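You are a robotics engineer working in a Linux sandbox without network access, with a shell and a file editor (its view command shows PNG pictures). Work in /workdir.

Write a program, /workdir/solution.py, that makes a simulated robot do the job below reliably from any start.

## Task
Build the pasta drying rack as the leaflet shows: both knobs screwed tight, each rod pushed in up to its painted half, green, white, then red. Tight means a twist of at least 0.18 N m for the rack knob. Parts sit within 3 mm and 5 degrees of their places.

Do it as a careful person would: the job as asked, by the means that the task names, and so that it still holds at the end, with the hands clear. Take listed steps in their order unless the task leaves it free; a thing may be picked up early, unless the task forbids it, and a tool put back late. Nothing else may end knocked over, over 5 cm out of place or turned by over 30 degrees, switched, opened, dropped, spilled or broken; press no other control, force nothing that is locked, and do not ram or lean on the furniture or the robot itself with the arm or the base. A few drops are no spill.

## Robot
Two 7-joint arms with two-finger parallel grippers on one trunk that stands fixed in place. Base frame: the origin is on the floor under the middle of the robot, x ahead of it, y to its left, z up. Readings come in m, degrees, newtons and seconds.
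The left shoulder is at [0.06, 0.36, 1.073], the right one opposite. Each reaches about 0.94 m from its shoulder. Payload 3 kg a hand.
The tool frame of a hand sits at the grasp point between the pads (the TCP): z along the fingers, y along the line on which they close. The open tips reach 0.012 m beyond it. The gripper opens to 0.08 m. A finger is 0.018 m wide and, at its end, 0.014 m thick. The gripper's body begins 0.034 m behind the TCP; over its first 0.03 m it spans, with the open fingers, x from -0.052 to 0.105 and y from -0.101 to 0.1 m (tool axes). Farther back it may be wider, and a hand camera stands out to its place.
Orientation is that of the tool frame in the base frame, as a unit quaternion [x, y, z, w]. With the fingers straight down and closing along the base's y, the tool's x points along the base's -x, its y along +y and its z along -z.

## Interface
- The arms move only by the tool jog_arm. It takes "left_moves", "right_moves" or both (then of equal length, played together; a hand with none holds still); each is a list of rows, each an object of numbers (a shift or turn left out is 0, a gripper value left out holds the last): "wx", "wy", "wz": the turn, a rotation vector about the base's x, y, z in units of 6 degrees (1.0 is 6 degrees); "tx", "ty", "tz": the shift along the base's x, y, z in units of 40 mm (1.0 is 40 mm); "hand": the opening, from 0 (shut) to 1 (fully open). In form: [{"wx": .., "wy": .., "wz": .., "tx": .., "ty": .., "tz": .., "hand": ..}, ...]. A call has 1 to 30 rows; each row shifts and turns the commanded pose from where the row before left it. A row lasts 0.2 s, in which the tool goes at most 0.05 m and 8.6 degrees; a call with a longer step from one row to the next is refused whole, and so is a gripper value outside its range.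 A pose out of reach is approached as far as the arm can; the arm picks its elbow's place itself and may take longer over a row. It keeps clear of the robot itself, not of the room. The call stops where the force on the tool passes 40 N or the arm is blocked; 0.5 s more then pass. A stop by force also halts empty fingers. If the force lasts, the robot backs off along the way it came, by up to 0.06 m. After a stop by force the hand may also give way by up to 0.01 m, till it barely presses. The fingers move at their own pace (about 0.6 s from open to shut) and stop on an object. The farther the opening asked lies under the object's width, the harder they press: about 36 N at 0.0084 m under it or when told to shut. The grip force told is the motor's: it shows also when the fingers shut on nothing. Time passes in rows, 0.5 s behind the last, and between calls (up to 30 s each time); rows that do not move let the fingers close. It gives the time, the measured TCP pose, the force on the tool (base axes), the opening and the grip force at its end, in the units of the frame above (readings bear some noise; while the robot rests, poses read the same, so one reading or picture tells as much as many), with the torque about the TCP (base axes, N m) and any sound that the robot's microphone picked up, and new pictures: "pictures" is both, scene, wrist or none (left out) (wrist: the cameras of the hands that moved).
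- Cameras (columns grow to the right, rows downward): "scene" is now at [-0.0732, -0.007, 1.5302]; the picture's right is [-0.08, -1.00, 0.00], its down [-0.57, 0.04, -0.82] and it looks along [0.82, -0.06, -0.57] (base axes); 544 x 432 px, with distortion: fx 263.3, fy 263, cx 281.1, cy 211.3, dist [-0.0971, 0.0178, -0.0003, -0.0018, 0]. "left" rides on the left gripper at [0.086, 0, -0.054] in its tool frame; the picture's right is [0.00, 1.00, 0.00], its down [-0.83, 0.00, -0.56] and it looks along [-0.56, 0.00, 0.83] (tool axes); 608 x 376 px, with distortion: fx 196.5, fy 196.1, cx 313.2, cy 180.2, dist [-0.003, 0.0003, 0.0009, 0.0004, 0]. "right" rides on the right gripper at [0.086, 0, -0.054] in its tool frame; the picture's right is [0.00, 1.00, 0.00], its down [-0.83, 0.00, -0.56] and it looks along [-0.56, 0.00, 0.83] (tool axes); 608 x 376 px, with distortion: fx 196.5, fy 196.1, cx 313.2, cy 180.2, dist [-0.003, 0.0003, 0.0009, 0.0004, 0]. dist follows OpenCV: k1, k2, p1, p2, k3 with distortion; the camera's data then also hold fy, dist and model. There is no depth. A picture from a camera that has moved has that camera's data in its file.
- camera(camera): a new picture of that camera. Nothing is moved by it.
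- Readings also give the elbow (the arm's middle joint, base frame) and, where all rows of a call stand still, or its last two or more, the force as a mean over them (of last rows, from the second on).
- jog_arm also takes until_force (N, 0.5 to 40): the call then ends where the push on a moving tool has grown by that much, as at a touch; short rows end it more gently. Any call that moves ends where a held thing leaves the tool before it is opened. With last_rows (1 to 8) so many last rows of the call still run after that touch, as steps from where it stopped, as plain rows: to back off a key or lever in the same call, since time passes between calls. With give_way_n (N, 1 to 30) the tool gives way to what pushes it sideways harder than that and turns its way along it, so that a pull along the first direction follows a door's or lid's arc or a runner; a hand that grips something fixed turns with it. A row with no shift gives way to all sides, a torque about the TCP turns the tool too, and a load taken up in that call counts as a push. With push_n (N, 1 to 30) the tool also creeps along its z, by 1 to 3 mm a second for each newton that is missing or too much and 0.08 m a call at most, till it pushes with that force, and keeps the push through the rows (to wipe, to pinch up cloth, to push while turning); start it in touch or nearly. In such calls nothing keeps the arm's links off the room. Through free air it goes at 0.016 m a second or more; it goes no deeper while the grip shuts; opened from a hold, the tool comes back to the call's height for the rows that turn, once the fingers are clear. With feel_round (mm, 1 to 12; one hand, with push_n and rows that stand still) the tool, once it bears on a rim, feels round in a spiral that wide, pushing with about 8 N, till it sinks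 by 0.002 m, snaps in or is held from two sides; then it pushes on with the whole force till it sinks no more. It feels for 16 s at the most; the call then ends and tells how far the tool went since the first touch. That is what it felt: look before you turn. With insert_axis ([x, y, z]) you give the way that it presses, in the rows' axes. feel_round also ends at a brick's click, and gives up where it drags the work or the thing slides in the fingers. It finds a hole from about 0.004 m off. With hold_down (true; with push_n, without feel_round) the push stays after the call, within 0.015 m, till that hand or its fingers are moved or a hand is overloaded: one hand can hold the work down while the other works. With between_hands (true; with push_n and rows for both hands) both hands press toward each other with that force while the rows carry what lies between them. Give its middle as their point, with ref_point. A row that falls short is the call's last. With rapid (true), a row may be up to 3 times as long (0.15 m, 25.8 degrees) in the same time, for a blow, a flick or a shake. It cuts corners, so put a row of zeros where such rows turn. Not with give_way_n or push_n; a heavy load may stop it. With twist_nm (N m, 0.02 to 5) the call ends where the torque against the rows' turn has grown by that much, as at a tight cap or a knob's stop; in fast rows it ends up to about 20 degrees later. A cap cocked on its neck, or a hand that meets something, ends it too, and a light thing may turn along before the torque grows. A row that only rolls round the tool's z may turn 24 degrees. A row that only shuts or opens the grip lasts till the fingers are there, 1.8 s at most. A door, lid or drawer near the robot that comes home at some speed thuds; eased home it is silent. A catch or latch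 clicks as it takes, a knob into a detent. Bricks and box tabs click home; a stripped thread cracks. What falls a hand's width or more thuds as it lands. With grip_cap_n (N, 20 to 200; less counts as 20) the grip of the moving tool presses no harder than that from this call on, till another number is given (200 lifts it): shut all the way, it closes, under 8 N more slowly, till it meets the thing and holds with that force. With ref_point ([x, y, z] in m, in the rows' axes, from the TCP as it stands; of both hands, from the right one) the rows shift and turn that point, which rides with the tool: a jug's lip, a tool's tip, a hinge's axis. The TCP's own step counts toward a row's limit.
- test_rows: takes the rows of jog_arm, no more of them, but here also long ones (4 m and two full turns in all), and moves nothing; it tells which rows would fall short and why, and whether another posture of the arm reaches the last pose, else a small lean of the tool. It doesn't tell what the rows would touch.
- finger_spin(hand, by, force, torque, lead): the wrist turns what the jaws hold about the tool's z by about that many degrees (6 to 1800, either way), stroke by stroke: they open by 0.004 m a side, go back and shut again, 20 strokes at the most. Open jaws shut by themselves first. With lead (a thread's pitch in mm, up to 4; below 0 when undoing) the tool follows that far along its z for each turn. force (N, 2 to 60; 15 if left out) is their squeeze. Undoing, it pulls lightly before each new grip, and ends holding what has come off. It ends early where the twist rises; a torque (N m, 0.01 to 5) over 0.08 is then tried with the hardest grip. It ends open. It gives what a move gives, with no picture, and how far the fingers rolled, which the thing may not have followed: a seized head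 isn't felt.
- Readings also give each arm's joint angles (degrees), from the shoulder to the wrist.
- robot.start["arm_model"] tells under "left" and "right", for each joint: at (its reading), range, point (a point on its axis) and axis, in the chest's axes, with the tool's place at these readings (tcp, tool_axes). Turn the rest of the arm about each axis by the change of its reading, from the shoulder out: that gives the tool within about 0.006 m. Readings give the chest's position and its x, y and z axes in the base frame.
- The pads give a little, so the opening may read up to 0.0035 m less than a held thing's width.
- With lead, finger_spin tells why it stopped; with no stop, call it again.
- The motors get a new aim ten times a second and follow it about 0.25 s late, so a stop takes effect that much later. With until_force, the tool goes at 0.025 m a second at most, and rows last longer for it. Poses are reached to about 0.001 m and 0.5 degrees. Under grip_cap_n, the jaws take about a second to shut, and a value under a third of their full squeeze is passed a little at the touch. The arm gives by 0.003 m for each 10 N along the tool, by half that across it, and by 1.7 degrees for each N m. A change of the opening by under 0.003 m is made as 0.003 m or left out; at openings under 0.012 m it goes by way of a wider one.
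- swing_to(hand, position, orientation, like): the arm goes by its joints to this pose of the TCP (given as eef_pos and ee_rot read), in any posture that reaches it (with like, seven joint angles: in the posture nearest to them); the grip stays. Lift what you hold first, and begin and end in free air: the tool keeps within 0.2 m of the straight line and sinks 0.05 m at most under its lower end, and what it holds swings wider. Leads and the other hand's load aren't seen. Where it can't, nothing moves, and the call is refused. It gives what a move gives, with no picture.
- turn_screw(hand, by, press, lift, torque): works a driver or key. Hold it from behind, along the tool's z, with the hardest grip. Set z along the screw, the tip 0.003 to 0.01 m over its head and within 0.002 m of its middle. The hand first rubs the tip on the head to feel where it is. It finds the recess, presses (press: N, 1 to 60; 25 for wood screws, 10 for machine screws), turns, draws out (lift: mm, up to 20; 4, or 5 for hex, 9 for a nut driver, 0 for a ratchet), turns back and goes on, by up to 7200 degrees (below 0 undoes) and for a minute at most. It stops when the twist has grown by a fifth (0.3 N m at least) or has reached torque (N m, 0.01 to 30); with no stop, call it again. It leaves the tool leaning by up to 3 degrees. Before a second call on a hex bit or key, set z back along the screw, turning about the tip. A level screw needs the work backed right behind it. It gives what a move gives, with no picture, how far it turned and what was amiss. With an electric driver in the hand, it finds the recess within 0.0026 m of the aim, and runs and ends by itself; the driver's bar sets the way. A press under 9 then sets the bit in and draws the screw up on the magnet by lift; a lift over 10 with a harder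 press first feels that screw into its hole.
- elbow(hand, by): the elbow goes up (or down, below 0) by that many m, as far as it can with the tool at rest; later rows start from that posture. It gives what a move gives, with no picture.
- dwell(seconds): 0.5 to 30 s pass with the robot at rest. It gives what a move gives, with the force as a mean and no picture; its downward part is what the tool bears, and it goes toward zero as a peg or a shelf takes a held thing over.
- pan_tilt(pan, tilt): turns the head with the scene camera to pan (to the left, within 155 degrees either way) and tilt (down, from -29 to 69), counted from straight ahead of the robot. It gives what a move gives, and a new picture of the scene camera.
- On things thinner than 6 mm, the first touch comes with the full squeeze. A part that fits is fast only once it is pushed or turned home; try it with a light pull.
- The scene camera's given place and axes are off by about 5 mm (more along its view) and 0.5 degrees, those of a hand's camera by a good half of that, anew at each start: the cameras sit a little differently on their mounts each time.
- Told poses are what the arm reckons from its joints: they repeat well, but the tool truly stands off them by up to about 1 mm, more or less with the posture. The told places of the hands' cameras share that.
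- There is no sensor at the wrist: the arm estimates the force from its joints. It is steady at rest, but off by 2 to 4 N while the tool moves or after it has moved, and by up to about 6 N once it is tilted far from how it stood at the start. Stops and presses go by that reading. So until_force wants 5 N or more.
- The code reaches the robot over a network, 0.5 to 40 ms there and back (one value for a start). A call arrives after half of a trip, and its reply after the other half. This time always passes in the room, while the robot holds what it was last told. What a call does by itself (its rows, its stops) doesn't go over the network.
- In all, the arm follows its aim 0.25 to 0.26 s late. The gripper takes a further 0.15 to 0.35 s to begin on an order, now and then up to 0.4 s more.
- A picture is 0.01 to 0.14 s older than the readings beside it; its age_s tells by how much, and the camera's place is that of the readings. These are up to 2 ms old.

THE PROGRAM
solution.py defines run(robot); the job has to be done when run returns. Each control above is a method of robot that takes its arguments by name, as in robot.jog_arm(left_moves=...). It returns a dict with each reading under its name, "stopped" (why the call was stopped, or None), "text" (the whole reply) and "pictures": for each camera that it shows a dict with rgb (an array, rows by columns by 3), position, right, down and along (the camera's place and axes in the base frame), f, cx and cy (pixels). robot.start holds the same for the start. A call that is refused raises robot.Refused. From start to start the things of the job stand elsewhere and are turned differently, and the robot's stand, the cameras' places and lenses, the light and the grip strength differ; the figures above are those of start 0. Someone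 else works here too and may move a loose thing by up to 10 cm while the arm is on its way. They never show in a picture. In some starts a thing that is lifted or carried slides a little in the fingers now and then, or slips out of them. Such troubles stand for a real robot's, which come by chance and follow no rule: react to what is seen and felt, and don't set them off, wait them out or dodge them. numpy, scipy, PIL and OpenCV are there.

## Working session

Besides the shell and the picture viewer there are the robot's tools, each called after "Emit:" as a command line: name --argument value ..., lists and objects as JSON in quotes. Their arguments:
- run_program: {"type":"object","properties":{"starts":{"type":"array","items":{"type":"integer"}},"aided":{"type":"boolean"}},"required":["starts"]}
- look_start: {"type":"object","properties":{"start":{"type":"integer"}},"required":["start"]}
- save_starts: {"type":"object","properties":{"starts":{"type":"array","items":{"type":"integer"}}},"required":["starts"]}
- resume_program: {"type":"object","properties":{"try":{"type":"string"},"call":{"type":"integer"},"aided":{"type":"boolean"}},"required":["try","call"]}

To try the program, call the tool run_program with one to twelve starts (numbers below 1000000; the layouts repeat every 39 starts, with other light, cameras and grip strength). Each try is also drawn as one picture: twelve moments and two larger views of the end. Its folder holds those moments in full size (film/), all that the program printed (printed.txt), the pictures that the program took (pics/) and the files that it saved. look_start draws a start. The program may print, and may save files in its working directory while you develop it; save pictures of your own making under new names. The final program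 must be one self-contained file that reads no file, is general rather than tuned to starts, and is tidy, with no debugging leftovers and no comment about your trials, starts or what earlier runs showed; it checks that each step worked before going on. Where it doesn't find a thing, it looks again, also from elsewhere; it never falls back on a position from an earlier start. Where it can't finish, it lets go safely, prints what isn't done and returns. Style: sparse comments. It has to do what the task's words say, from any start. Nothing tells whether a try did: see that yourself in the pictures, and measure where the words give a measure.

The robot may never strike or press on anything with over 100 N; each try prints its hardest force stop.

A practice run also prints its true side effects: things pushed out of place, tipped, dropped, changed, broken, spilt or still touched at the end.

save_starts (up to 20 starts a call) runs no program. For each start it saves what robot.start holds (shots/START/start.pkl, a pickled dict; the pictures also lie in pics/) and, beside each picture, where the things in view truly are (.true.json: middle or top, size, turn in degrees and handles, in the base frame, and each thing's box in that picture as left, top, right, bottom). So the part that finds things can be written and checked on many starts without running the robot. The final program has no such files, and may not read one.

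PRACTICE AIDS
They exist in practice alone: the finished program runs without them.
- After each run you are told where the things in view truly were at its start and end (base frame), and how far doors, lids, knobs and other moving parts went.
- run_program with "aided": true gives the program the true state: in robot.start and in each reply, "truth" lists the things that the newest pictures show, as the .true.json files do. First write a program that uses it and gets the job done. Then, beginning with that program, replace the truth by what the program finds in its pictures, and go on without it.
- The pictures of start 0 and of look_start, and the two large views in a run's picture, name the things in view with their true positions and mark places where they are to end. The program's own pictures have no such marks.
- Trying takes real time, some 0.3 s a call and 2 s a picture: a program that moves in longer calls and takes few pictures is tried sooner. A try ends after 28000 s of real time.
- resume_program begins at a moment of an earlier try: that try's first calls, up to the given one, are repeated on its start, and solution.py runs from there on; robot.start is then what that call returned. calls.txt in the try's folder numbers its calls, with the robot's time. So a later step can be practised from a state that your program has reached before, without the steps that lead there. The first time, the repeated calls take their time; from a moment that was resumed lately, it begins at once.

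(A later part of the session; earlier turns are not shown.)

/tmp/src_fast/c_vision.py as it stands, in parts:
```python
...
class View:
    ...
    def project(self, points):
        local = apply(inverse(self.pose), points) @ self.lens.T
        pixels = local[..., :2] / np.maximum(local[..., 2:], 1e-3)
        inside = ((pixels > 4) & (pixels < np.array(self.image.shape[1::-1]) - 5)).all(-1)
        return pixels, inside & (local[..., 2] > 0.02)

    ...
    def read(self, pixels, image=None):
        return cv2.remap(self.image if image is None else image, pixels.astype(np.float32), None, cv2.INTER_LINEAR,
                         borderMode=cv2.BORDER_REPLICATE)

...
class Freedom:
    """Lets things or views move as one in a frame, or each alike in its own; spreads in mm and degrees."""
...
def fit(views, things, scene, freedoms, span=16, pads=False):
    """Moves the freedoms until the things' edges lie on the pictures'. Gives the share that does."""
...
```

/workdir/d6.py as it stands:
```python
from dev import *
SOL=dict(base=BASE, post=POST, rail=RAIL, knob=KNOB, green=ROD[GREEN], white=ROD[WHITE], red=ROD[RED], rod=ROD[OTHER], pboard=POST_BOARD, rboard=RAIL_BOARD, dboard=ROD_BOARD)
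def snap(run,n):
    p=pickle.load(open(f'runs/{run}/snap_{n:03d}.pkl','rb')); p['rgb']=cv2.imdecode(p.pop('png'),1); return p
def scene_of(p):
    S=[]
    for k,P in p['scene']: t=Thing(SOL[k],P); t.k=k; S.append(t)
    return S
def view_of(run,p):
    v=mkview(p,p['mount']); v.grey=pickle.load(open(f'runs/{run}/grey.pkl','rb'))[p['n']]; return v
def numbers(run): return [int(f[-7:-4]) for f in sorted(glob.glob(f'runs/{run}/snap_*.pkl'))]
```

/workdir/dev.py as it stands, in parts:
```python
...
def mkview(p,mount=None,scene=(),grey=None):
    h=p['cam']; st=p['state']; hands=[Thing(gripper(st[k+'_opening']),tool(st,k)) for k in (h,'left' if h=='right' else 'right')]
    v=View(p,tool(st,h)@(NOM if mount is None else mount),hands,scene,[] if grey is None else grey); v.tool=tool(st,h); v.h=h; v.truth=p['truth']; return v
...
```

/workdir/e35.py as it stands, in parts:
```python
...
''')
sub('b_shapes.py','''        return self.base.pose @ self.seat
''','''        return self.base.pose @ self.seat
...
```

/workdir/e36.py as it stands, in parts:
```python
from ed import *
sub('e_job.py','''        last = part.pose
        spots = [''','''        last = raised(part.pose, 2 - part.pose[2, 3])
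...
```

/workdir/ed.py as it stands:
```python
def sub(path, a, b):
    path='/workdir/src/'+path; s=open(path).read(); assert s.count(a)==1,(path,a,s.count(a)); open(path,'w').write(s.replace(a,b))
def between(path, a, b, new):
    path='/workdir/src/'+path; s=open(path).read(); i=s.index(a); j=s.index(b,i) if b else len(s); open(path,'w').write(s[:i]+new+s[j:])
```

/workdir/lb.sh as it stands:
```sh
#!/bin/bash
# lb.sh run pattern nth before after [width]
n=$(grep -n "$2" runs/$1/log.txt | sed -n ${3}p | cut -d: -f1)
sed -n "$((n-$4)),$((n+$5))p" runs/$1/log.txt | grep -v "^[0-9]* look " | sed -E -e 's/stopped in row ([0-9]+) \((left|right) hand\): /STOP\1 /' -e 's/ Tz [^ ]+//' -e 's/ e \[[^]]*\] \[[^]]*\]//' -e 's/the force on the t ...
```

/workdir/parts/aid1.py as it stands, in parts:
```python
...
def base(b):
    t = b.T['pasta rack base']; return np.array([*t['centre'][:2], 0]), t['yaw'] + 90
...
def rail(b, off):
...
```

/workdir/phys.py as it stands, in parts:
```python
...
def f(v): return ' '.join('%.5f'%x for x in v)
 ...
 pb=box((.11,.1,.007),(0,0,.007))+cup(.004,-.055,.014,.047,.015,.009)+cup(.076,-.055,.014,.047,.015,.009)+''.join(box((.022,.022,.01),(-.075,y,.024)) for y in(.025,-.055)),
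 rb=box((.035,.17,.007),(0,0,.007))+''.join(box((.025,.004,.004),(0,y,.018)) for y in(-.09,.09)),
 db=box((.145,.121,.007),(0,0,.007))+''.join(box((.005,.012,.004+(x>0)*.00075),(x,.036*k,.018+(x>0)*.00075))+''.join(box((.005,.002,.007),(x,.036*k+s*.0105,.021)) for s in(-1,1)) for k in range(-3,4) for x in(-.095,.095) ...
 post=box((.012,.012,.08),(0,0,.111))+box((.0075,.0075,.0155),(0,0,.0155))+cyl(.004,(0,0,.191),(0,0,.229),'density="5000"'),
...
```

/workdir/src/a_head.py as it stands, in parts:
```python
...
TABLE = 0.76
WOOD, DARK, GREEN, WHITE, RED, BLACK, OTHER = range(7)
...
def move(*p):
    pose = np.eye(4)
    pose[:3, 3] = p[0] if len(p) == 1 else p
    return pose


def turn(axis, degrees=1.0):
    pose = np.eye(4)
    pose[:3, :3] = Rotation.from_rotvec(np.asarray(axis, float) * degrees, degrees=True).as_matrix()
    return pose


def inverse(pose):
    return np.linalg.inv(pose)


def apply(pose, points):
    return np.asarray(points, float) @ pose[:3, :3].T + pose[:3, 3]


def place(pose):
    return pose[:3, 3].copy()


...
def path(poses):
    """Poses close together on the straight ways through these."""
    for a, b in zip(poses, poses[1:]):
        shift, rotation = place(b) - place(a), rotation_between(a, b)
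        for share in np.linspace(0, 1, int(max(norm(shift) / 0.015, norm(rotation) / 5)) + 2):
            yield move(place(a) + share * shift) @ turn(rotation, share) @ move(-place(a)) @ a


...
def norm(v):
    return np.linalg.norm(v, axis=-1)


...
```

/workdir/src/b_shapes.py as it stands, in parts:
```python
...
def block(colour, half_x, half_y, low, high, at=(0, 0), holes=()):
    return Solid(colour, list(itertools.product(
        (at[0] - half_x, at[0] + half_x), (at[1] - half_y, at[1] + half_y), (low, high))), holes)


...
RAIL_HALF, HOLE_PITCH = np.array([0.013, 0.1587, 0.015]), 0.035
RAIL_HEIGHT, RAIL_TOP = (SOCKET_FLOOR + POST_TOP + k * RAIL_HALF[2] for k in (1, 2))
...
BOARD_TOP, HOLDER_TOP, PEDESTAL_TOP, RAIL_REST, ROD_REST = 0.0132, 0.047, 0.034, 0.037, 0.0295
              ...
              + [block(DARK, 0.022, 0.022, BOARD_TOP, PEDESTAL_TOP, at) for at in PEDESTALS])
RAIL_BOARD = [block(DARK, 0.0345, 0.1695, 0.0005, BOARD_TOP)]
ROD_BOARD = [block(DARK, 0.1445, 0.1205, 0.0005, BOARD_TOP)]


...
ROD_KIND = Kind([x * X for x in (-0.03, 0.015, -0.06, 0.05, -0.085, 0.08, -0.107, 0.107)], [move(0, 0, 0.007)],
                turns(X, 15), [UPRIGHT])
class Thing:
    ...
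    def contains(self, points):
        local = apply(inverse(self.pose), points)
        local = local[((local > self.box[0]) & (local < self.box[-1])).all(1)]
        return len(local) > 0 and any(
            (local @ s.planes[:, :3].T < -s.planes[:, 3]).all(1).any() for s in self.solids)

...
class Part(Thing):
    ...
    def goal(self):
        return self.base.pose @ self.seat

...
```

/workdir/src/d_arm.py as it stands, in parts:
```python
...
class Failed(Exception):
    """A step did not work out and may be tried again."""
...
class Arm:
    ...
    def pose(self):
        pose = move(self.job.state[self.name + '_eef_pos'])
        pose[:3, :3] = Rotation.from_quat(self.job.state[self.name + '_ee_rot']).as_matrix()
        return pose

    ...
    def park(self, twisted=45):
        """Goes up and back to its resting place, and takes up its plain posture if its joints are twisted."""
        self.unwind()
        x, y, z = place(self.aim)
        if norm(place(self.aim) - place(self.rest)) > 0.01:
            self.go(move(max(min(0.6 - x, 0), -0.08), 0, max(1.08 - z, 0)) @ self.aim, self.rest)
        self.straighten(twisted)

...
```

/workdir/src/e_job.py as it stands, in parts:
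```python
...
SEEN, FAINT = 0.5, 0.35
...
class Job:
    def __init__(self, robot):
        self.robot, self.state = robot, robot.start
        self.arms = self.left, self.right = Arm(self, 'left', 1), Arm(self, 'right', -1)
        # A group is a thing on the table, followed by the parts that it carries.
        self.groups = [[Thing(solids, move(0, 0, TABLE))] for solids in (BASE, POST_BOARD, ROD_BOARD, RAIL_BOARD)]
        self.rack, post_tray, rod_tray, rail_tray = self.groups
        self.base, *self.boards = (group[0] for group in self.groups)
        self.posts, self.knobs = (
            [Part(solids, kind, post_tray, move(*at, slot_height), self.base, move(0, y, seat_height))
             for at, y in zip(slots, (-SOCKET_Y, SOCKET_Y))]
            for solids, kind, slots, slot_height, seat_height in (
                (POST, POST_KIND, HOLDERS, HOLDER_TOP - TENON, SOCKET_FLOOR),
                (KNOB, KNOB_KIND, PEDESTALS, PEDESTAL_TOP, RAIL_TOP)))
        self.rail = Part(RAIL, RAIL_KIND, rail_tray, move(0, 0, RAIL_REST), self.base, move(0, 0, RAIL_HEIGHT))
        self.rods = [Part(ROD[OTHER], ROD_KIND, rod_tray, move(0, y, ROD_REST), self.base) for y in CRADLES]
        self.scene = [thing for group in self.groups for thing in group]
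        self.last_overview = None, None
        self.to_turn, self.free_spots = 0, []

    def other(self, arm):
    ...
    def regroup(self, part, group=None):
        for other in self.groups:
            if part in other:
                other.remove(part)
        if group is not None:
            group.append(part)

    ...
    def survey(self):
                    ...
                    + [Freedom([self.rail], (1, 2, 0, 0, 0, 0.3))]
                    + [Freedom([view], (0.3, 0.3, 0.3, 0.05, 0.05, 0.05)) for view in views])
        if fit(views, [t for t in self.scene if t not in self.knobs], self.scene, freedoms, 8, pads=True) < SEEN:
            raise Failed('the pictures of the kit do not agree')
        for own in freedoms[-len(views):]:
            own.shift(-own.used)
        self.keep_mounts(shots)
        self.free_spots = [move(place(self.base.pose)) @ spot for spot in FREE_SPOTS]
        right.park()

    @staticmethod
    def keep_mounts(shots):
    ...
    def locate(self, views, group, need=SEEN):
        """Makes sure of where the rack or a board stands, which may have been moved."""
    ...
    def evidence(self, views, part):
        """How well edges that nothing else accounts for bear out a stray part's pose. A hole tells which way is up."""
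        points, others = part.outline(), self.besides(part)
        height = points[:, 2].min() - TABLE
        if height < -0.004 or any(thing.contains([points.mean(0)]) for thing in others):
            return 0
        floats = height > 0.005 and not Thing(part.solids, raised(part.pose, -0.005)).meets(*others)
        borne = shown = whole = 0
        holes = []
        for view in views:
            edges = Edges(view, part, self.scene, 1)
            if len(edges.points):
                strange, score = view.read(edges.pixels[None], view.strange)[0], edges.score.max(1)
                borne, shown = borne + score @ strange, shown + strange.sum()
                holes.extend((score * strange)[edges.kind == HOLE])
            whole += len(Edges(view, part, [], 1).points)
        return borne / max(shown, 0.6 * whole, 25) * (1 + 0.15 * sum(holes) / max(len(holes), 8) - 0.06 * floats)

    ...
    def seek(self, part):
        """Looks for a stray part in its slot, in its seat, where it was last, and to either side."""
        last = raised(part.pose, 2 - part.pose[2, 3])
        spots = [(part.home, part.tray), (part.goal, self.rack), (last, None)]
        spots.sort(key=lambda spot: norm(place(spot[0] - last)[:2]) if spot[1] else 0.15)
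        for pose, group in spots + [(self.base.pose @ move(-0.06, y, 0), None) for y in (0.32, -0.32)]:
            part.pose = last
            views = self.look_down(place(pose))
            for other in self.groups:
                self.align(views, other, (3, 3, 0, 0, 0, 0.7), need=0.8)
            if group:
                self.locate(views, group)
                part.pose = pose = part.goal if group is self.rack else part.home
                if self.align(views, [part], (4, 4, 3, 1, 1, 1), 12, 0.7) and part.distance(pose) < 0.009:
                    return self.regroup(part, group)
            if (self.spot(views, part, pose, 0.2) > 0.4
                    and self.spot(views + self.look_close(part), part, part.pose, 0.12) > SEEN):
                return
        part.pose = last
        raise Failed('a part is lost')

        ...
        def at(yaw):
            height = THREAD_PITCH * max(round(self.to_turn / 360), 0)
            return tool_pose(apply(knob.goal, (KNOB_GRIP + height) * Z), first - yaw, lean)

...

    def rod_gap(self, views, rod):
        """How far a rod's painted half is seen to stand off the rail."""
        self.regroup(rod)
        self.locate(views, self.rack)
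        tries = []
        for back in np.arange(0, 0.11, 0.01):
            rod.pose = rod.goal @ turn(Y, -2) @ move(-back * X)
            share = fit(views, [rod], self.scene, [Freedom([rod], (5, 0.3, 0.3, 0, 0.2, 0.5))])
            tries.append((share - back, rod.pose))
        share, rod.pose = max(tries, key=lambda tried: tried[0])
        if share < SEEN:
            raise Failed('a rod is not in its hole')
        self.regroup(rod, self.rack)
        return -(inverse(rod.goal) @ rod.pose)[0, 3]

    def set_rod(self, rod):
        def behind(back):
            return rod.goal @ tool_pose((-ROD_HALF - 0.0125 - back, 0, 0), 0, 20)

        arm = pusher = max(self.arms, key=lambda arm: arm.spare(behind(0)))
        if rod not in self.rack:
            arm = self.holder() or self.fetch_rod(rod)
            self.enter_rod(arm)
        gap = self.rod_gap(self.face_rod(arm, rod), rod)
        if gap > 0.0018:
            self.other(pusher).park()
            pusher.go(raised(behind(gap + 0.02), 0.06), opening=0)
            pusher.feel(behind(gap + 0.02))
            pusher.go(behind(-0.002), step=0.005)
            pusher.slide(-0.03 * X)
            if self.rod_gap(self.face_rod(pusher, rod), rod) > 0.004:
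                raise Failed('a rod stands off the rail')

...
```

```bash
cd /workdir && echo 234; ./lb.sh 029_start234 "slipped out" 1 16 0; echo 256; ./lb.sh 029_start256 "grip missed" 1 9 0; echo 250; grep -E "^PLAN" runs/029_start250/log.txt | head -6;  ./lb.sh 029_start250 "^PLAN " 1 0 44 130
```

```text
234
130 t207 l seek/look_close [534.5 102.5 1133.0] F [-0 -1 0] o8.1 q [60 -14 -26 128 -31 50 62] 
SPOT 16s 4 0.98 err[-0.4 0.5 0.5] 0.3 z [-0.02 0.00 1.00]
131 t226 l retrieve [480.4 500.1 1099.4] F [0 -0 1] o8.1 q [49 -39 -57 133 -33 74 8] 
132 t228 l retrieve [480.2 500.2 1100.1] F [2 -0 2] o8.1 q [-5 -20 -13 135 -5 65 -15] 
PLANNING err[-0.4 0.5 0.5] 0.3 z [-0.02 0.00 1.00]
PLAN 0s left hold [0 18 0] [0.00 -0.00 -1.00] tool z [0.02 -0.00 -1.00] x [-0.06 -1.00 0.00] to [681 33 797]
136 t235 l retrieve [577.9 98.2 1117.6] F [0 -0 1] o49.6 q [16 4 11 107 -1 68 115] 
137 t237 l retrieve [674.3 15.4 1072.0] F [-0 1 1] o49.6 q [22 28 9 79 -5 72 119] 
138 t250 l retrieve [744.3 14.7 843.0] F [0 -0 -1] o49.6 q [28 55 -2 67 2 57 113] 
139 t252 l retrieve [774.3 14.8 843.2] F [0 1 1] o49.6 q [27 64 -2 52 2 64 112] 
140 t253 l retrieve/pick [774.3 14.2 843.0] F [0 1 0] o49.6 q [27 64 -2 52 2 64 112] 
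 fit 0.0s 0.08 rail d0.8 err[0.3 0.4 0.2] 0.3
143 t256 l retrieve/pick [775.3 15.4 797.1] F [1 0 -0] o49.6 q [27 69 -2 50 2 61 111] 
144 t258 l retrieve/pick [775.2 15.3 797.2] F [1 0 0] o26.1 q [27 69 -2 50 2 61 111] 
145 t262 l retrieve [712.7 15.4 842.5] F [2 -0 2] o0.0 q [30 49 -2 79 2 51 113] STOP12 the held thing left the tool; the commanded pose is now the measured one
FAILED a part slipped out of the fingers
256
PLANNING err[-0.1 -0.5 0.7] 1.3 tilt27 z [-0.44 -0.07 0.89]
PLAN 1s left hold [0 18 0] [0.00 -0.00 -1.00] tool z [0.44 0.07 -0.89] x [-0.27 0.96 -0.06] to [584 133 775]
150 t230 l retrieve [659.4 148.3 1070.0] F [0 0 2] o49.7 q [14 6 7 119 -24 34 -35] 
151 t239 l retrieve [659.4 147.9 840.5] F [0 -0 2] o49.7 q [23 30 -7 119 -51 10 -7] 
152 t240 l retrieve/pick [659.4 148.0 840.6] F [0 -0 2] o49.7 q [23 30 -7 119 -51 10 -7] 
 fit 0.0s 0.95 rail d1.0 err[-0.4 -0.5 1.1] 1.4 tilt27
155 t244 l retrieve/pick [658.3 148.4 795.1] F [-1 -0 3] o49.7 q [28 37 -13 116 -57 5 1] 
156 t245 l retrieve/pick [658.2 148.4 794.8] F [-2 0 2] o29.9 q [28 37 -13 116 -57 5 2] 
FAILED the grip missed
250
PLANNING err[2.5 0.4 1.5] 0.4 z [-0.24 -0.00 0.97]
PLAN 1s left hold [0 18 0] [0.00 -0.00 -1.00] tool z [0.24 0.00 -0.97] x [-0.01 1.00 -0.00] to [635 183 775]
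PLANNING err[-0.6 0.1 1.2] 0.3 z [-0.01 0.00 1.00]
PLAN 0s left hold [0 18 0] [0.00 0.00 -1.00] tool z [0.01 -0.00 -1.00] x [-0.17 -0.99 -0.00] to [732 183 797]
PLANNING err[-0.3 0.1 0.8] 0.6 tilt34 z [0.54 -0.02 0.84]
PLANNING err[-0.2 0.1 0.5] 0.5 tilt34 z [0.55 -0.02 0.84]
PLAN 1s left hold [0 18 0] [0.00 -0.00 -1.00] tool z [0.24 0.00 -0.97] x [-0.01 1.00 -0.00] to [635 183 775]
148 t244 l retrieve [798.0 204.0 1071.2] F [2 -1 -2] o50.2 q [13 31 -0 79 -3 58 -76] 
149 t253 l retrieve [798.6 204.0 845.3] F [1 -1 -0] o50.2 q [12 47 0 87 -5 34 -74] 
150 t254 l retrieve/pick [798.5 204.1 845.2] F [1 -1 -1] o50.2 q [12 47 0 87 -5 34 -74] 
 fit 0.0s 1.00 rail d0.9 err[2.5 0.4 1.1] 0.5
153 t258 l retrieve/pick [799.4 204.3 797.9] F [1 1 -1] o50.2 q [13 52 -1 85 -4 30 -74] 
154 t260 l retrieve/pick [799.5 204.5 797.4] F [-0 -0 0] o25.9 q [13 52 -2 85 -4 30 -74] 
155 t271 l retrieve [799.8 204.9 1068.6] F [-1 -2 -2] o25.9 q [12 31 1 79 -4 57 -75] 
156 t274 l retrieve [588.6 248.9 1131.8] F [-1 0 -2] o25.9 q [10 -4 2 114 0 70 -45] 
158 t279 l retrieve/lay_down [632.0 165.6 1068.5] F [-1 -0 -4] o25.9 q [10 10 9 106 -2 64 100] 
159 t290 l retrieve/lay_down [631.8 165.9 819.0] F [-0 -0 -2] o25.9 q [13 32 6 115 -6 34 103] 
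 fit 0.0s 1.00 rail d3.7 err[0.0 0.8 0.4] 0.0
162 t292 l retrieve/lay_down [631.6 164.4 810.4] F [-0 -1 -2] o25.9 q [13 32 6 115 -6 33 103] 
163 t295 l retrieve/lay_down [631.7 165.8 772.3] F [-1 0 -1] o25.9 q [14 37 5 114 -6 29 103] STOP11 force
164 t297 l retrieve/lay_down [631.7 165.3 812.1] F [1 2 -2] o34.0 q [14 32 5 115 -6 33 103] 
165 t301 l retrieve/lay_down [480.5 499.1 1099.7] F [0 1 -1] o34.0 q [2 -21 -19 135 -7 65 -12] 
166 t304 l seek/look_down [649.3 242.0 1080.2] F [2 -2 -2] o34.0 q [17 9 -6 106 1 65 -25] 
169 t308 l seek/look_down [648.8 124.2 1079.8] F [0 -0 -1] o34.0 q [27 15 -6 98 2 68 56] 
 fit 0.2s 0.98 base d10.4 err[-0.7 0.6] -0.0
 fit 0.2s 1.00 pboard d1.2 [785 505 760] 0.2
 fit 0.4s 0.83 dboard d0.8 err[0.5 -1.6] 0.4
 fit 0.1s 1.00 rboard d1.0 err[-0.2 0.6] -0.0
 fit 0.1s 1.00 rboard d0.0 err[-0.2 0.6] -0.0
 fit 0.1s 0.39 rail d4.9 err[98.0 -4.4 22.6] 10.1
SPOT 9s 2 0.98 err[-0.6 -0.7 1.2] 0.4 z [-0.03 -0.00 1.00]
173 t323 l seek/look_close [635.0 181.3 1068.6] F [2 0 -4] o34.0 q [20 9 -4 107 1 64 -50] 
174 t327 l seek/look_close [634.7 181.8 979.5] F [2 -1 0] o34.0 q [20 15 -3 113 1 52 -51] 
177 t331 l seek/look_close [575.8 199.8 1132.0] F [2 -0 -0] o34.0 q [20 -4 -2 114 -0 70 -50] 
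179 t334 l seek/look_close [634.5 181.9 1069.0] F [1 1 -0] o34.0 q [16 9 1 107 0 64 50] 
180 t339 l seek/look_close [634.7 182.6 979.4] F [0 2 1] o34.0 q [20 15 -3 113 2 52 49] 
183 t342 l seek/look_close [575.2 199.7 1132.9] F [2 1 -1] o34.0 q [20 -4 -3 114 -0 70 50] 
SPOT 15s 4 1.02 err[-0.6 0.1 1.2] 0.3 z [-0.01 0.00 1.00]
184 t360 l retrieve [480.6 498.0 1099.2] F [1 1 0] o34.0 q [10 -22 -26 135 -10 65 -10] 
185 t362 l retrieve [480.4 500.2 1100.1] F [1 -0 -2] o34.0 q [-5 -20 -12 135 -4 64 -15] 
186 t363 r retrieve [480.0 -500.1 1100.0] F [-0 -0 0] o79.9 q [-4 -20 -14 135 -5 65 -15] 
PLANNING err[-0.6 0.1 1.2] 0.3 z [-0.01 0.00 1.00]
PLAN 0s left hold [0 18 0] [0.00 0.00 -1.00] tool z [0.01 -0.00 -1.00] x [-0.17 -0.99 -0.00] to [732 183 797]
189 t369 l retrieve [636.8 199.7 1069.7] F [0 -2 -1] o50.0 q [10 8 6 108 -1 63 97] 
190 t380 l retrieve [636.5 200.2 819.9] F [1 -1 0] o50.0 q [12 30 4 117 -3 32 98] 
```

```bash
cd /workdir && ./lb.sh 029_start250 "^PLAN " 2 -3 14 130; ./lb.sh 029_start241 "SPOT.* 0.62" 1 3 12 130;  ./lb.sh 029_start237 "met something" 1 8 0 150; grep -E "^SPOT" runs/029_start259/log.txt | tail -22 | cut -c1-100 | head -12
```

```text
 fit 0.1s 0.91 rboard d3.4 err[0.7 -0.3] 0.7
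 fit 0.4s 0.95 base d0.0 err[-0.1 -0.4] 0.2
 fit 0.1s 0.18 green d7.0 err[-4.1 -34.4 -3.0] -1.0 tilt92
SPOT 4s 2 0.62 err[-123.2 7.4 0.4] -2.6 tilt96 z [0.05 -0.06 1.00]
394 t698 l seek/look_close [502.0 55.2 1071.1] F [-0 -0 2] o55.6 q [-1 -2 35 121 2 61 -51] 
395 t704 l seek/look_close [502.2 55.7 936.1] F [1 1 2] o55.6 q [1 10 33 129 -8 42 -44] 
398 t708 l seek/look_close [504.5 53.9 1133.1] F [-0 1 -1] o55.6 q [0 -4 33 114 3 70 -52] 
400 t712 l seek/look_close [501.4 55.2 1069.3] F [-1 -2 1] o55.6 q [-1 -2 36 121 1 61 49] 
401 t718 l seek/look_close [502.0 55.6 936.1] F [0 1 0] o55.6 q [-4 11 39 129 -11 43 58] 
404 t722 l seek/look_close [504.9 54.5 1132.5] F [-0 1 0] o55.6 q [-5 -5 38 114 3 70 48] 
SPOT 6s 4 0.10 err[-10.6 35.6 4.9] 21.4 tilt96 z [-0.00 -0.00 1.00]
405 t731 l look_down/take_turn [479.7 499.5 1099.2] F [-0 2 2] o55.6 q [-21 -19 2 135 1 65 -19] 
406 t733 r seek/look_down [727.1 -296.8 1081.0] F [0 1 -2] o8.0 q [2 22 4 88 -1 71 41] 
PLANNING err[-0.1 -0.8 0.3] -5.2 tilt99 z [-0.17 0.06 0.98]
PLAN 1s right hold [15 0 0] [-0.17 0.00 -0.98] tool z [-0.01 -0.08 -1.00] x [-0.99 -0.16 0.02] to [730 -216 789]
736 t1104 r retrieve [633.3 -141.7 1068.7] F [1 -2 1] o36.0 q [12 13 11 102 -7 68 17] 
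737 t1114 r retrieve [633.6 -141.9 833.5] F [1 -2 0] o36.0 q [14 32 8 111 -13 40 22] 
738 t1115 r retrieve/pick [633.6 -141.9 833.6] F [1 -2 0] o36.0 q [14 32 8 111 -13 40 22] 
 fit 0.0s 0.96 red d4.8 err[2.2 -0.4 -2.8] -5.0 tilt99
741 t1119 r retrieve/pick [635.9 -141.9 801.0] F [-1 -4 3] o35.6 q [14 36 7 110 -14 38 22] STOP6 force
FAILED the right hand met something
SPOT 4s 2 0.67 err[17.1 -1.3 4.0] -2.6 tilt101 z [-0.19 -0.22 0.96]
SPOT 6s 4 0.12 err[-112.1 22.0 -4.1] -18.5 tilt101 z [0.02 -0.01 1.00]
SPOT 4s 2 0.09 err[-106.0 33.6 -2.8] -28.5 tilt101 z [0.01 -0.01 1.00]
SPOT 4s 2 0.79 err[12.0 -1.4 3.6] -2.6 tilt101 z [-0.19 -0.08 0.98]
SPOT 6s 4 0.11 err[18.0 27.0 -8.5] 18.3 tilt101 z [-0.06 -0.04 1.00]
SPOT 4s 2 0.17 err[-3.5 -35.9 -186.8] -1.8 tilt92 z [0.08 -0.00 1.00]
SPOT 4s 2 0.16 err[-77.1 360.5 -179.5] 5.0 tilt92 z [-0.00 0.04 1.00]
SPOT 4s 2 0.71 err[13.0 -1.1 4.1] -2.6 tilt101 z [-0.19 0.01 0.98]
SPOT 5s 4 0.69 err[10.9 -1.0 3.4] -2.5 tilt101 z [-0.19 0.11 0.98]
SPOT 4s 2 0.11 err[8.6 24.9 -7.9] 23.2 tilt101 z [0.01 0.02 1.00]
SPOT 3s 2 0.70 err[26.8 -2.1 6.2] -2.6 tilt101 z [-0.19 -0.07 0.98]
SPOT 6s 4 0.69 err[15.9 -1.3 3.3] -2.5 tilt101 z [-0.17 -0.48 0.86]./lb.sh: line 4: n--3: arithmetic syntax error in expression (error token is "3")
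```

```bash
cd /workdir && ./lb.sh 029_start250 "^PLAN " 2 0 24 150 | tail -21;  ./lb.sh 029_start263 "stands off" 2 14 0 130 | cut -c1-110
```

```text
190 t380 l retrieve [636.5 200.2 819.9] F [1 -1 0] o50.0 q [12 30 4 117 -3 32 98] 
191 t381 l retrieve/pick [636.4 200.2 820.0] F [1 -1 0] o50.0 q [12 30 4 117 -3 32 98] 
 fit 0.0s 1.00 rail d0.8 err[-0.6 0.1 0.5] 0.3
194 t384 l retrieve/pick [638.0 200.4 775.5] F [1 1 1] o50.0 q [12 36 3 115 -3 28 98] 
195 t385 l retrieve/pick [637.8 200.4 775.5] F [0 1 1] o25.9 q [12 36 3 115 -3 28 98] 
196 t397 l retrieve [637.3 200.5 1061.9] F [-1 -0 -3] o25.9 q [12 9 3 108 -0 62 96] 
197 t398 l retrieve [637.2 200.4 1072.0] F [2 1 -3] o25.9 q [12 8 3 108 -0 63 96] 
198 t403 l retrieve [580.5 215.7 1134.6] F [2 -0 -4] o25.9 q [15 -4 1 113 -0 70 -45] 
200 t408 l retrieve/lay_down [732.9 201.5 1072.2] F [-1 -0 -2] o25.9 q [10 26 4 82 -1 72 104] 
201 t418 l retrieve/lay_down [732.5 200.8 844.2] F [0 0 -3] o25.9 q [12 41 2 93 -2 46 104] 
 fit 0.0s 0.00 rboard d0.0 err[-0.2 0.6] -0.0
 fit 0.0s 0.00 rboard d0.0 err[-0.2 0.6] -0.0
 fit 0.0s 0.13 rboard d11.5 err[16.7 79.6] 6.2
 fit 0.0s 0.00 rboard d8.4 err[-8.4 81.6] -0.5
 fit 0.0s 0.59 rboard d17.7 err[34.3 80.8] -4.6
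 fit 0.0s 0.52 rail d0.8 err[0.5 0.1 0.8] -0.4
 fit 0.0s 0.54 rail d6.8 err[0.5 0.1 0.7] -0.4
 fit 0.0s 0.53 rail d8.3 err[0.5 0.1 0.8] -0.4
 fit 0.0s 0.54 rail d14.3 err[0.5 0.1 0.6] -0.4
 fit 0.0s 0.09 rail d0.9 err[0.5 0.4 3.0] -0.4
 fit 0.0s 0.23 rail d0.9 err[0.7 0.5 3.7] -0.4
826 t1664 l set_rod/face_rod [688.8 129.6 1057.8] F [1 2 -1] o0.0 q [7 14 15 109 -17 40 33] 
 fit 0.2s 0.94 base d1.6 err[0.0 -0.0] 0.4
 fit 0.0s 0.72 white d5.0 err[-3.9 1.0 -1.1] -2.9 tilt95
 fit 0.0s 0.72 white d5.0 err[-4.1 1.0 -1.1] -2.9 tilt95
 fit 0.0s 0.52 white d6.3 err[-12.8 0.9 -1.4] -3.0 tilt95
 fit 0.0s 0.42 white d9.7 err[-19.3 0.8 -1.7] -3.0 tilt95
 fit 0.0s 0.33 white d2.6 err[-36.6 0.8 -2.3] -2.9 tilt95
 fit 0.0s 0.25 white d1.1 err[-48.4 0.8 -2.7] -2.9 tilt95
 fit 0.0s 0.19 white d1.3 err[-59.0 0.7 -3.1] -3.1 tilt95
 fit 0.0s 0.22 white d2.0 err[-67.1 0.6 -3.4] -2.9 tilt95
 fit 0.0s 0.14 white d4.3 err[-74.7 0.5 -3.6] -2.7 tilt95
 fit 0.0s 0.08 white d0.5 err[-88.6 0.4 -4.2] -2.7 tilt95
 fit 0.0s 0.06 white d0.4 err[-98.7 0.3 -4.5] -2.7 tilt95
FAILED a rod stands off the rail
```

```bash
cd /workdir && python3 - <<'E'
from ed import *
sub('b_shapes.py','''RAIL_BOARD = [block(DARK, 0.0345, 0.1695, 0.0005, BOARD_TOP)]
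ROD_BOARD = [block(DARK, 0.1445, 0.1205, 0.0005, BOARD_TOP)]
''','''RAIL_BOARD = ([block(DARK, 0.0345, 0.1695, 0.0005, BOARD_TOP)]
              + [block(OTHER, 0.025, 0.004, BOARD_TOP, 0.0215, (0, y)) for y in (-0.09, 0.09)])
ROD_BOARD = ([block(DARK, 0.1445, 0.1205, 0.0005, BOARD_TOP)]
             + [block(OTHER, 0.005, 0.12, BOARD_TOP, 0.0265, (x, 0)) for x in (-0.095, 0.095)])
''')
E
cat > /tmp/t.py <<'E'
import sys; sys.path.insert(0,'/workdir')
from d6 import *
run='029_start237'; N=numbers(run)
out=[]
for want in ('retrieve/pick','look_close'):
    n=[n for n in N if n>700 and want in snap(run,n)['tag']][0]
    p=snap(run,n); v=mkview(p,p['mount']); S=scene_of(p); im=cv2.resize(p['rgb'],None,fx=2,fy=2,interpolation=cv2.INTER_CUBIC)
    for t in S:
        if t.k in('rboard','dboard'):
            for s in t.solids[1:]:
                px,ins=v.project(apply(t.pose,s.outline))
                for q in px[ins]: cv2.circle(im,tuple(np.rint((q+.5)*2-.5).astype(int)),1,(0,255,0),-1)
    out.append(im[:420,:,::-1])
cv2.imwrite('/tmp/a.png',np.vstack(out))
E
python3 /tmp/t.py
```

```text
(no output)
```

View /tmp/a.png

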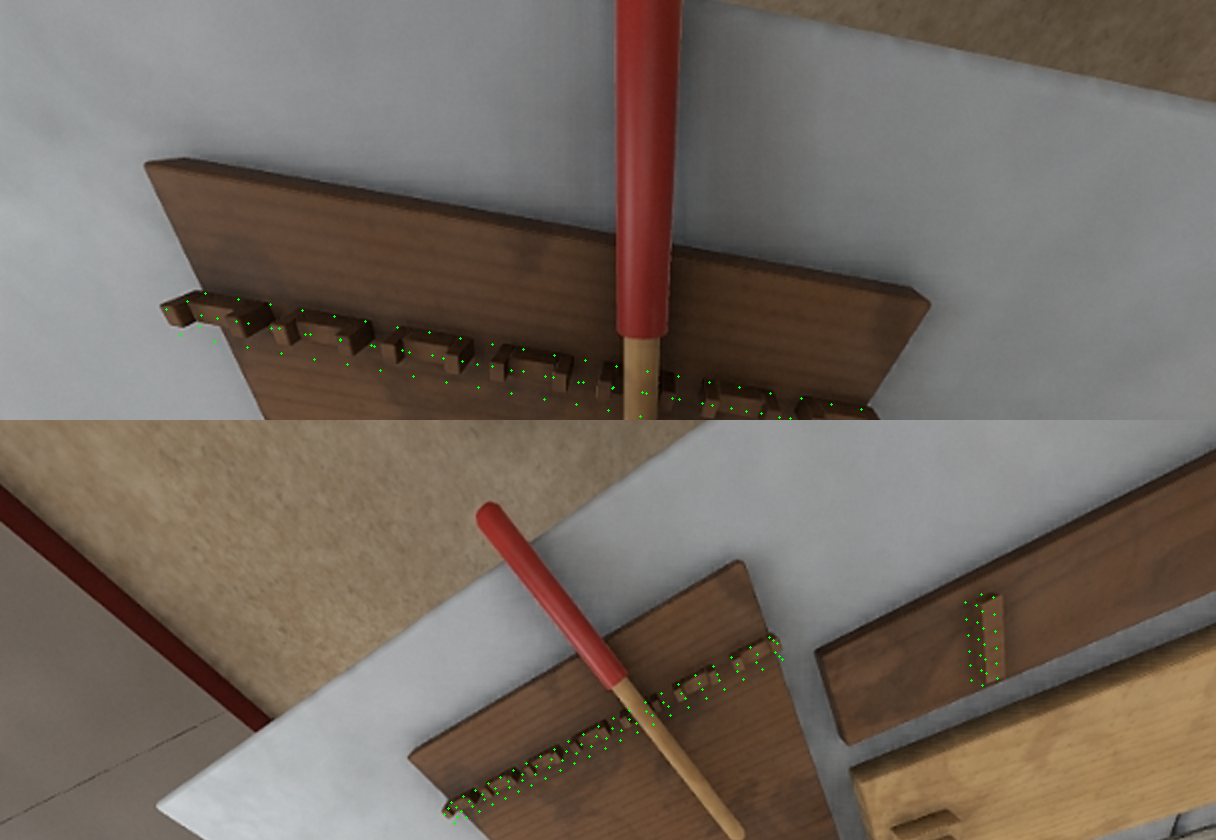

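```bash
cd /workdir && sed -i 's/for y in (-0.09, 0.09)\]/for y in (-0.086, 0.086)]/; s/for x in (-0.095, 0.095)\]/for x in (-0.098, 0.098)]/' src/b_shapes.py && sed -i 's/for y in(-.09,.09)/for y in(-.086,.086)/; s/for x in(-.095,.095)/for x in(-.098,.098)/' phys.py && python3 - <<'E'
from ed import *
# overhang
sub('e_job.py','''        if height < -0.004 or any(thing.contains([points.mean(0)]) for thing in others):
            return 0
''','''        sunk = height < -0.004 and (height < -0.02 or points[:, 2].argmin() in np.argsort(points[:, 0])[len(points) // 2:])
        if sunk or any(thing.contains([points.mean(0)]) for thing in others):
            return 0
''') if 0 else None
sub('e_job.py','''        height = points[:, 2].min() - TABLE
        if height < -0.004 or any(thing.contains([points.mean(0)]) for thing in others):
            return 0
''','''        height = points[points[:, 0] > self.table_edge, 2].min(initial=2) - TABLE
        if not -0.004 < height < 1 or any(thing.contains([points.mean(0)]) for thing in others):
            return 0
''')
sub('e_job.py','''        self.to_turn, self.free_spots = 0, []
''','''        self.to_turn, self.free_spots, self.table_edge = 0, [], 0
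''')
sub('e_job.py','''        right.park()

    @staticmethod''','''        self.table_edge = self.base.pose[0, 3] - 0.29
        right.park()

    @staticmethod''')
# hanging rods
sub('e_job.py','''            if group:
                self.locate(views, group)
''','''            if group is self.rack and part.kind is ROD_KIND:
                with contextlib.suppress(Failed):
                    return self.rod_gap(views, part)
            elif group:
                self.locate(views, group)
''')
between('e_job.py','    def rod_gap(','    def set_rod(','''    def rod_gap(self, views, rod):
        """How far a rod's painted half is seen to stand off the rail. The farther it does, the more it droops."""
        self.regroup(rod)
        self.locate(views, self.rack)
        tries = []
        for back in np.arange(0, 0.125, 0.01):
            rod.pose = rod.goal @ turn(Y, -2 - 25 * back) @ move(-back * X)
            loose = 15 * back
            share = fit(views, [rod], self.scene, [Freedom([rod], (5, 0.3, 0.3, 0, 0.2 + loose, 0.5 + loose), rod.goal)])
            tries.append((share - back, rod.pose))
        share, rod.pose = max(tries, key=lambda tried: tried[0])
        if share < SEEN:
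            raise Failed('a rod is not in its hole')
        self.regroup(rod, self.rack)
        return -(inverse(rod.goal) @ rod.pose)[0, 3]

''')
E
cat > h1.py <<'E'
# rod_gap on recorded pictures: hanging rods (look_down pairs) and seated rods (face_rod)
from d6 import *
def job_of(p):
    S=scene_of(p); j=Job.__new__(Job); j.scene=S; j.base=S[0]; j.boards=[t for t in S if 'board' in t.k]
    j.rack=[S[0]]+[t for t in S[1:] if t.k in('post','rail','knob','green','white','red') and abs(t.pose[0,3]-S[0].pose[0,3])<.012 and (t.k=='post' and abs(t.pose[1,3]-S[0].pose[1,3])<.15 or t.pose[2,3]>.95)]; j.groups=[j.rack]
    return j
def as_rod(j,t,hole):
    t.__class__=Part; t.kind=ROD_KIND; t.base=j.base; t.seat=move(0,(3-hole)*HOLE_PITCH,RAIL_HEIGHT); return t
def pairs(run,lo,hi):
    N=[n for n in numbers(run) if lo<n<hi]; T=[snap(run,n) for n in N]
    return [(a,b) for a,b in zip(T,T[1:]) if 'look_down' in a['tag'] and 'look_down' in b['tag'] and b['n']-a['n']==3]
def numbers(run): return sorted(int(f.split('_')[-1][:-4]) for f in glob.glob(f'runs/{run}/snap_*.pkl'))
if __name__=='__main__':
  for run,colour,hole in (('029_start263','green',0),('029_start266','white',3),('029_start241','green',1),('029_start241','white',3),('029_start259','red',6)):
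    L=open(f'runs/{run}/log.txt').read().split('\n'); i=[k for k,l in enumerate(L) if l.startswith('DROP '+colour)][0]; n0=int(L[i-1].split()[0])
    for a,b in pairs(run,n0,n0+75):
        j=job_of(b); at=np.array(b['state'][b['cam']+'_eef_pos']); rod=max([t for t in j.scene if t.k==colour],key=lambda t:t.pose[2,3]); as_rod(j,rod,hole)
        if abs(at[1]-rod.goal[1,3])>.08: continue
        V=[mkview(p,p['mount']) for p in (a,b)]
        try: g='%.1f'%(1000*j.rod_gap(V,rod))
        except Failed as e: g=str(e)
        x=min([t for t in b['truth'] if colour in t['name']],key=lambda t:norm(t['centre']-place(rod.pose)))
        print(run,b['n'],g,'err',(place(rod.pose)-x['centre'])*1000,'tilt',x['tilt'],np.degrees(np.arcsin(rod.pose[2,0])).round(1))
E
export OMP_NUM_THREADS=1; python3 h1.py
```

```text
029_start263 425 100.1 err [0.32 0.03 0.8 ] tilt 95 4.7
029_start263 428 100.2 err [0.18 0.28 0.53] tilt 95 4.7
029_start263 431 99.7 err [ 0.38  0.44 -0.09] tilt 95 4.3
029_start263 466 100.0 err [0.15 0.19 0.66] tilt 95 4.8
029_start263 469 100.2 err [-0.02  0.37  0.43] tilt 95 4.8
029_start263 472 99.6 err [0.4  0.37 0.39] tilt 95 4.8
029_start266 428 106.5 err [ 0.1  -0.49  0.83] tilt 96 5.4
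029_start266 431 106.4 err [-0.13 -0.27  0.7 ] tilt 96 5.4
029_start266 434 105.6 err [ 0.32 -0.41  0.44] tilt 96 5.5
029_start266 468 106.4 err [-0.04 -0.59  0.99] tilt 96 5.3
029_start266 471 106.7 err [-0.19 -0.42  0.81] tilt 96 5.4
029_start266 474 106.8 err [ 0.04 -0.24  0.98] tilt 96 5.4
029_start241 389 a rod is not in its hole err [-12.69 -34.11  -0.37] tilt 92 2.2
029_start241 392 a rod is not in its hole err [-13.04 -34.87  -0.51] tilt 92 2.1
029_start241 440 a rod is not in its hole err [-12.69 -34.47  -0.4 ] tilt 92 2.2
029_start241 443 a rod is not in its hole err [-12.87 -34.85  -0.49] tilt 92 2.1
029_start241 663 a rod is not in its hole err [-12.44 -35.4   -0.47] tilt 92 2.1
029_start241 701 a rod is not in its hole err [-11.99 -35.05  -0.56] tilt 92 2.3
029_start259 604 a rod is not in its hole err [-13.97 -35.15  -0.88] tilt 92 2.5
```

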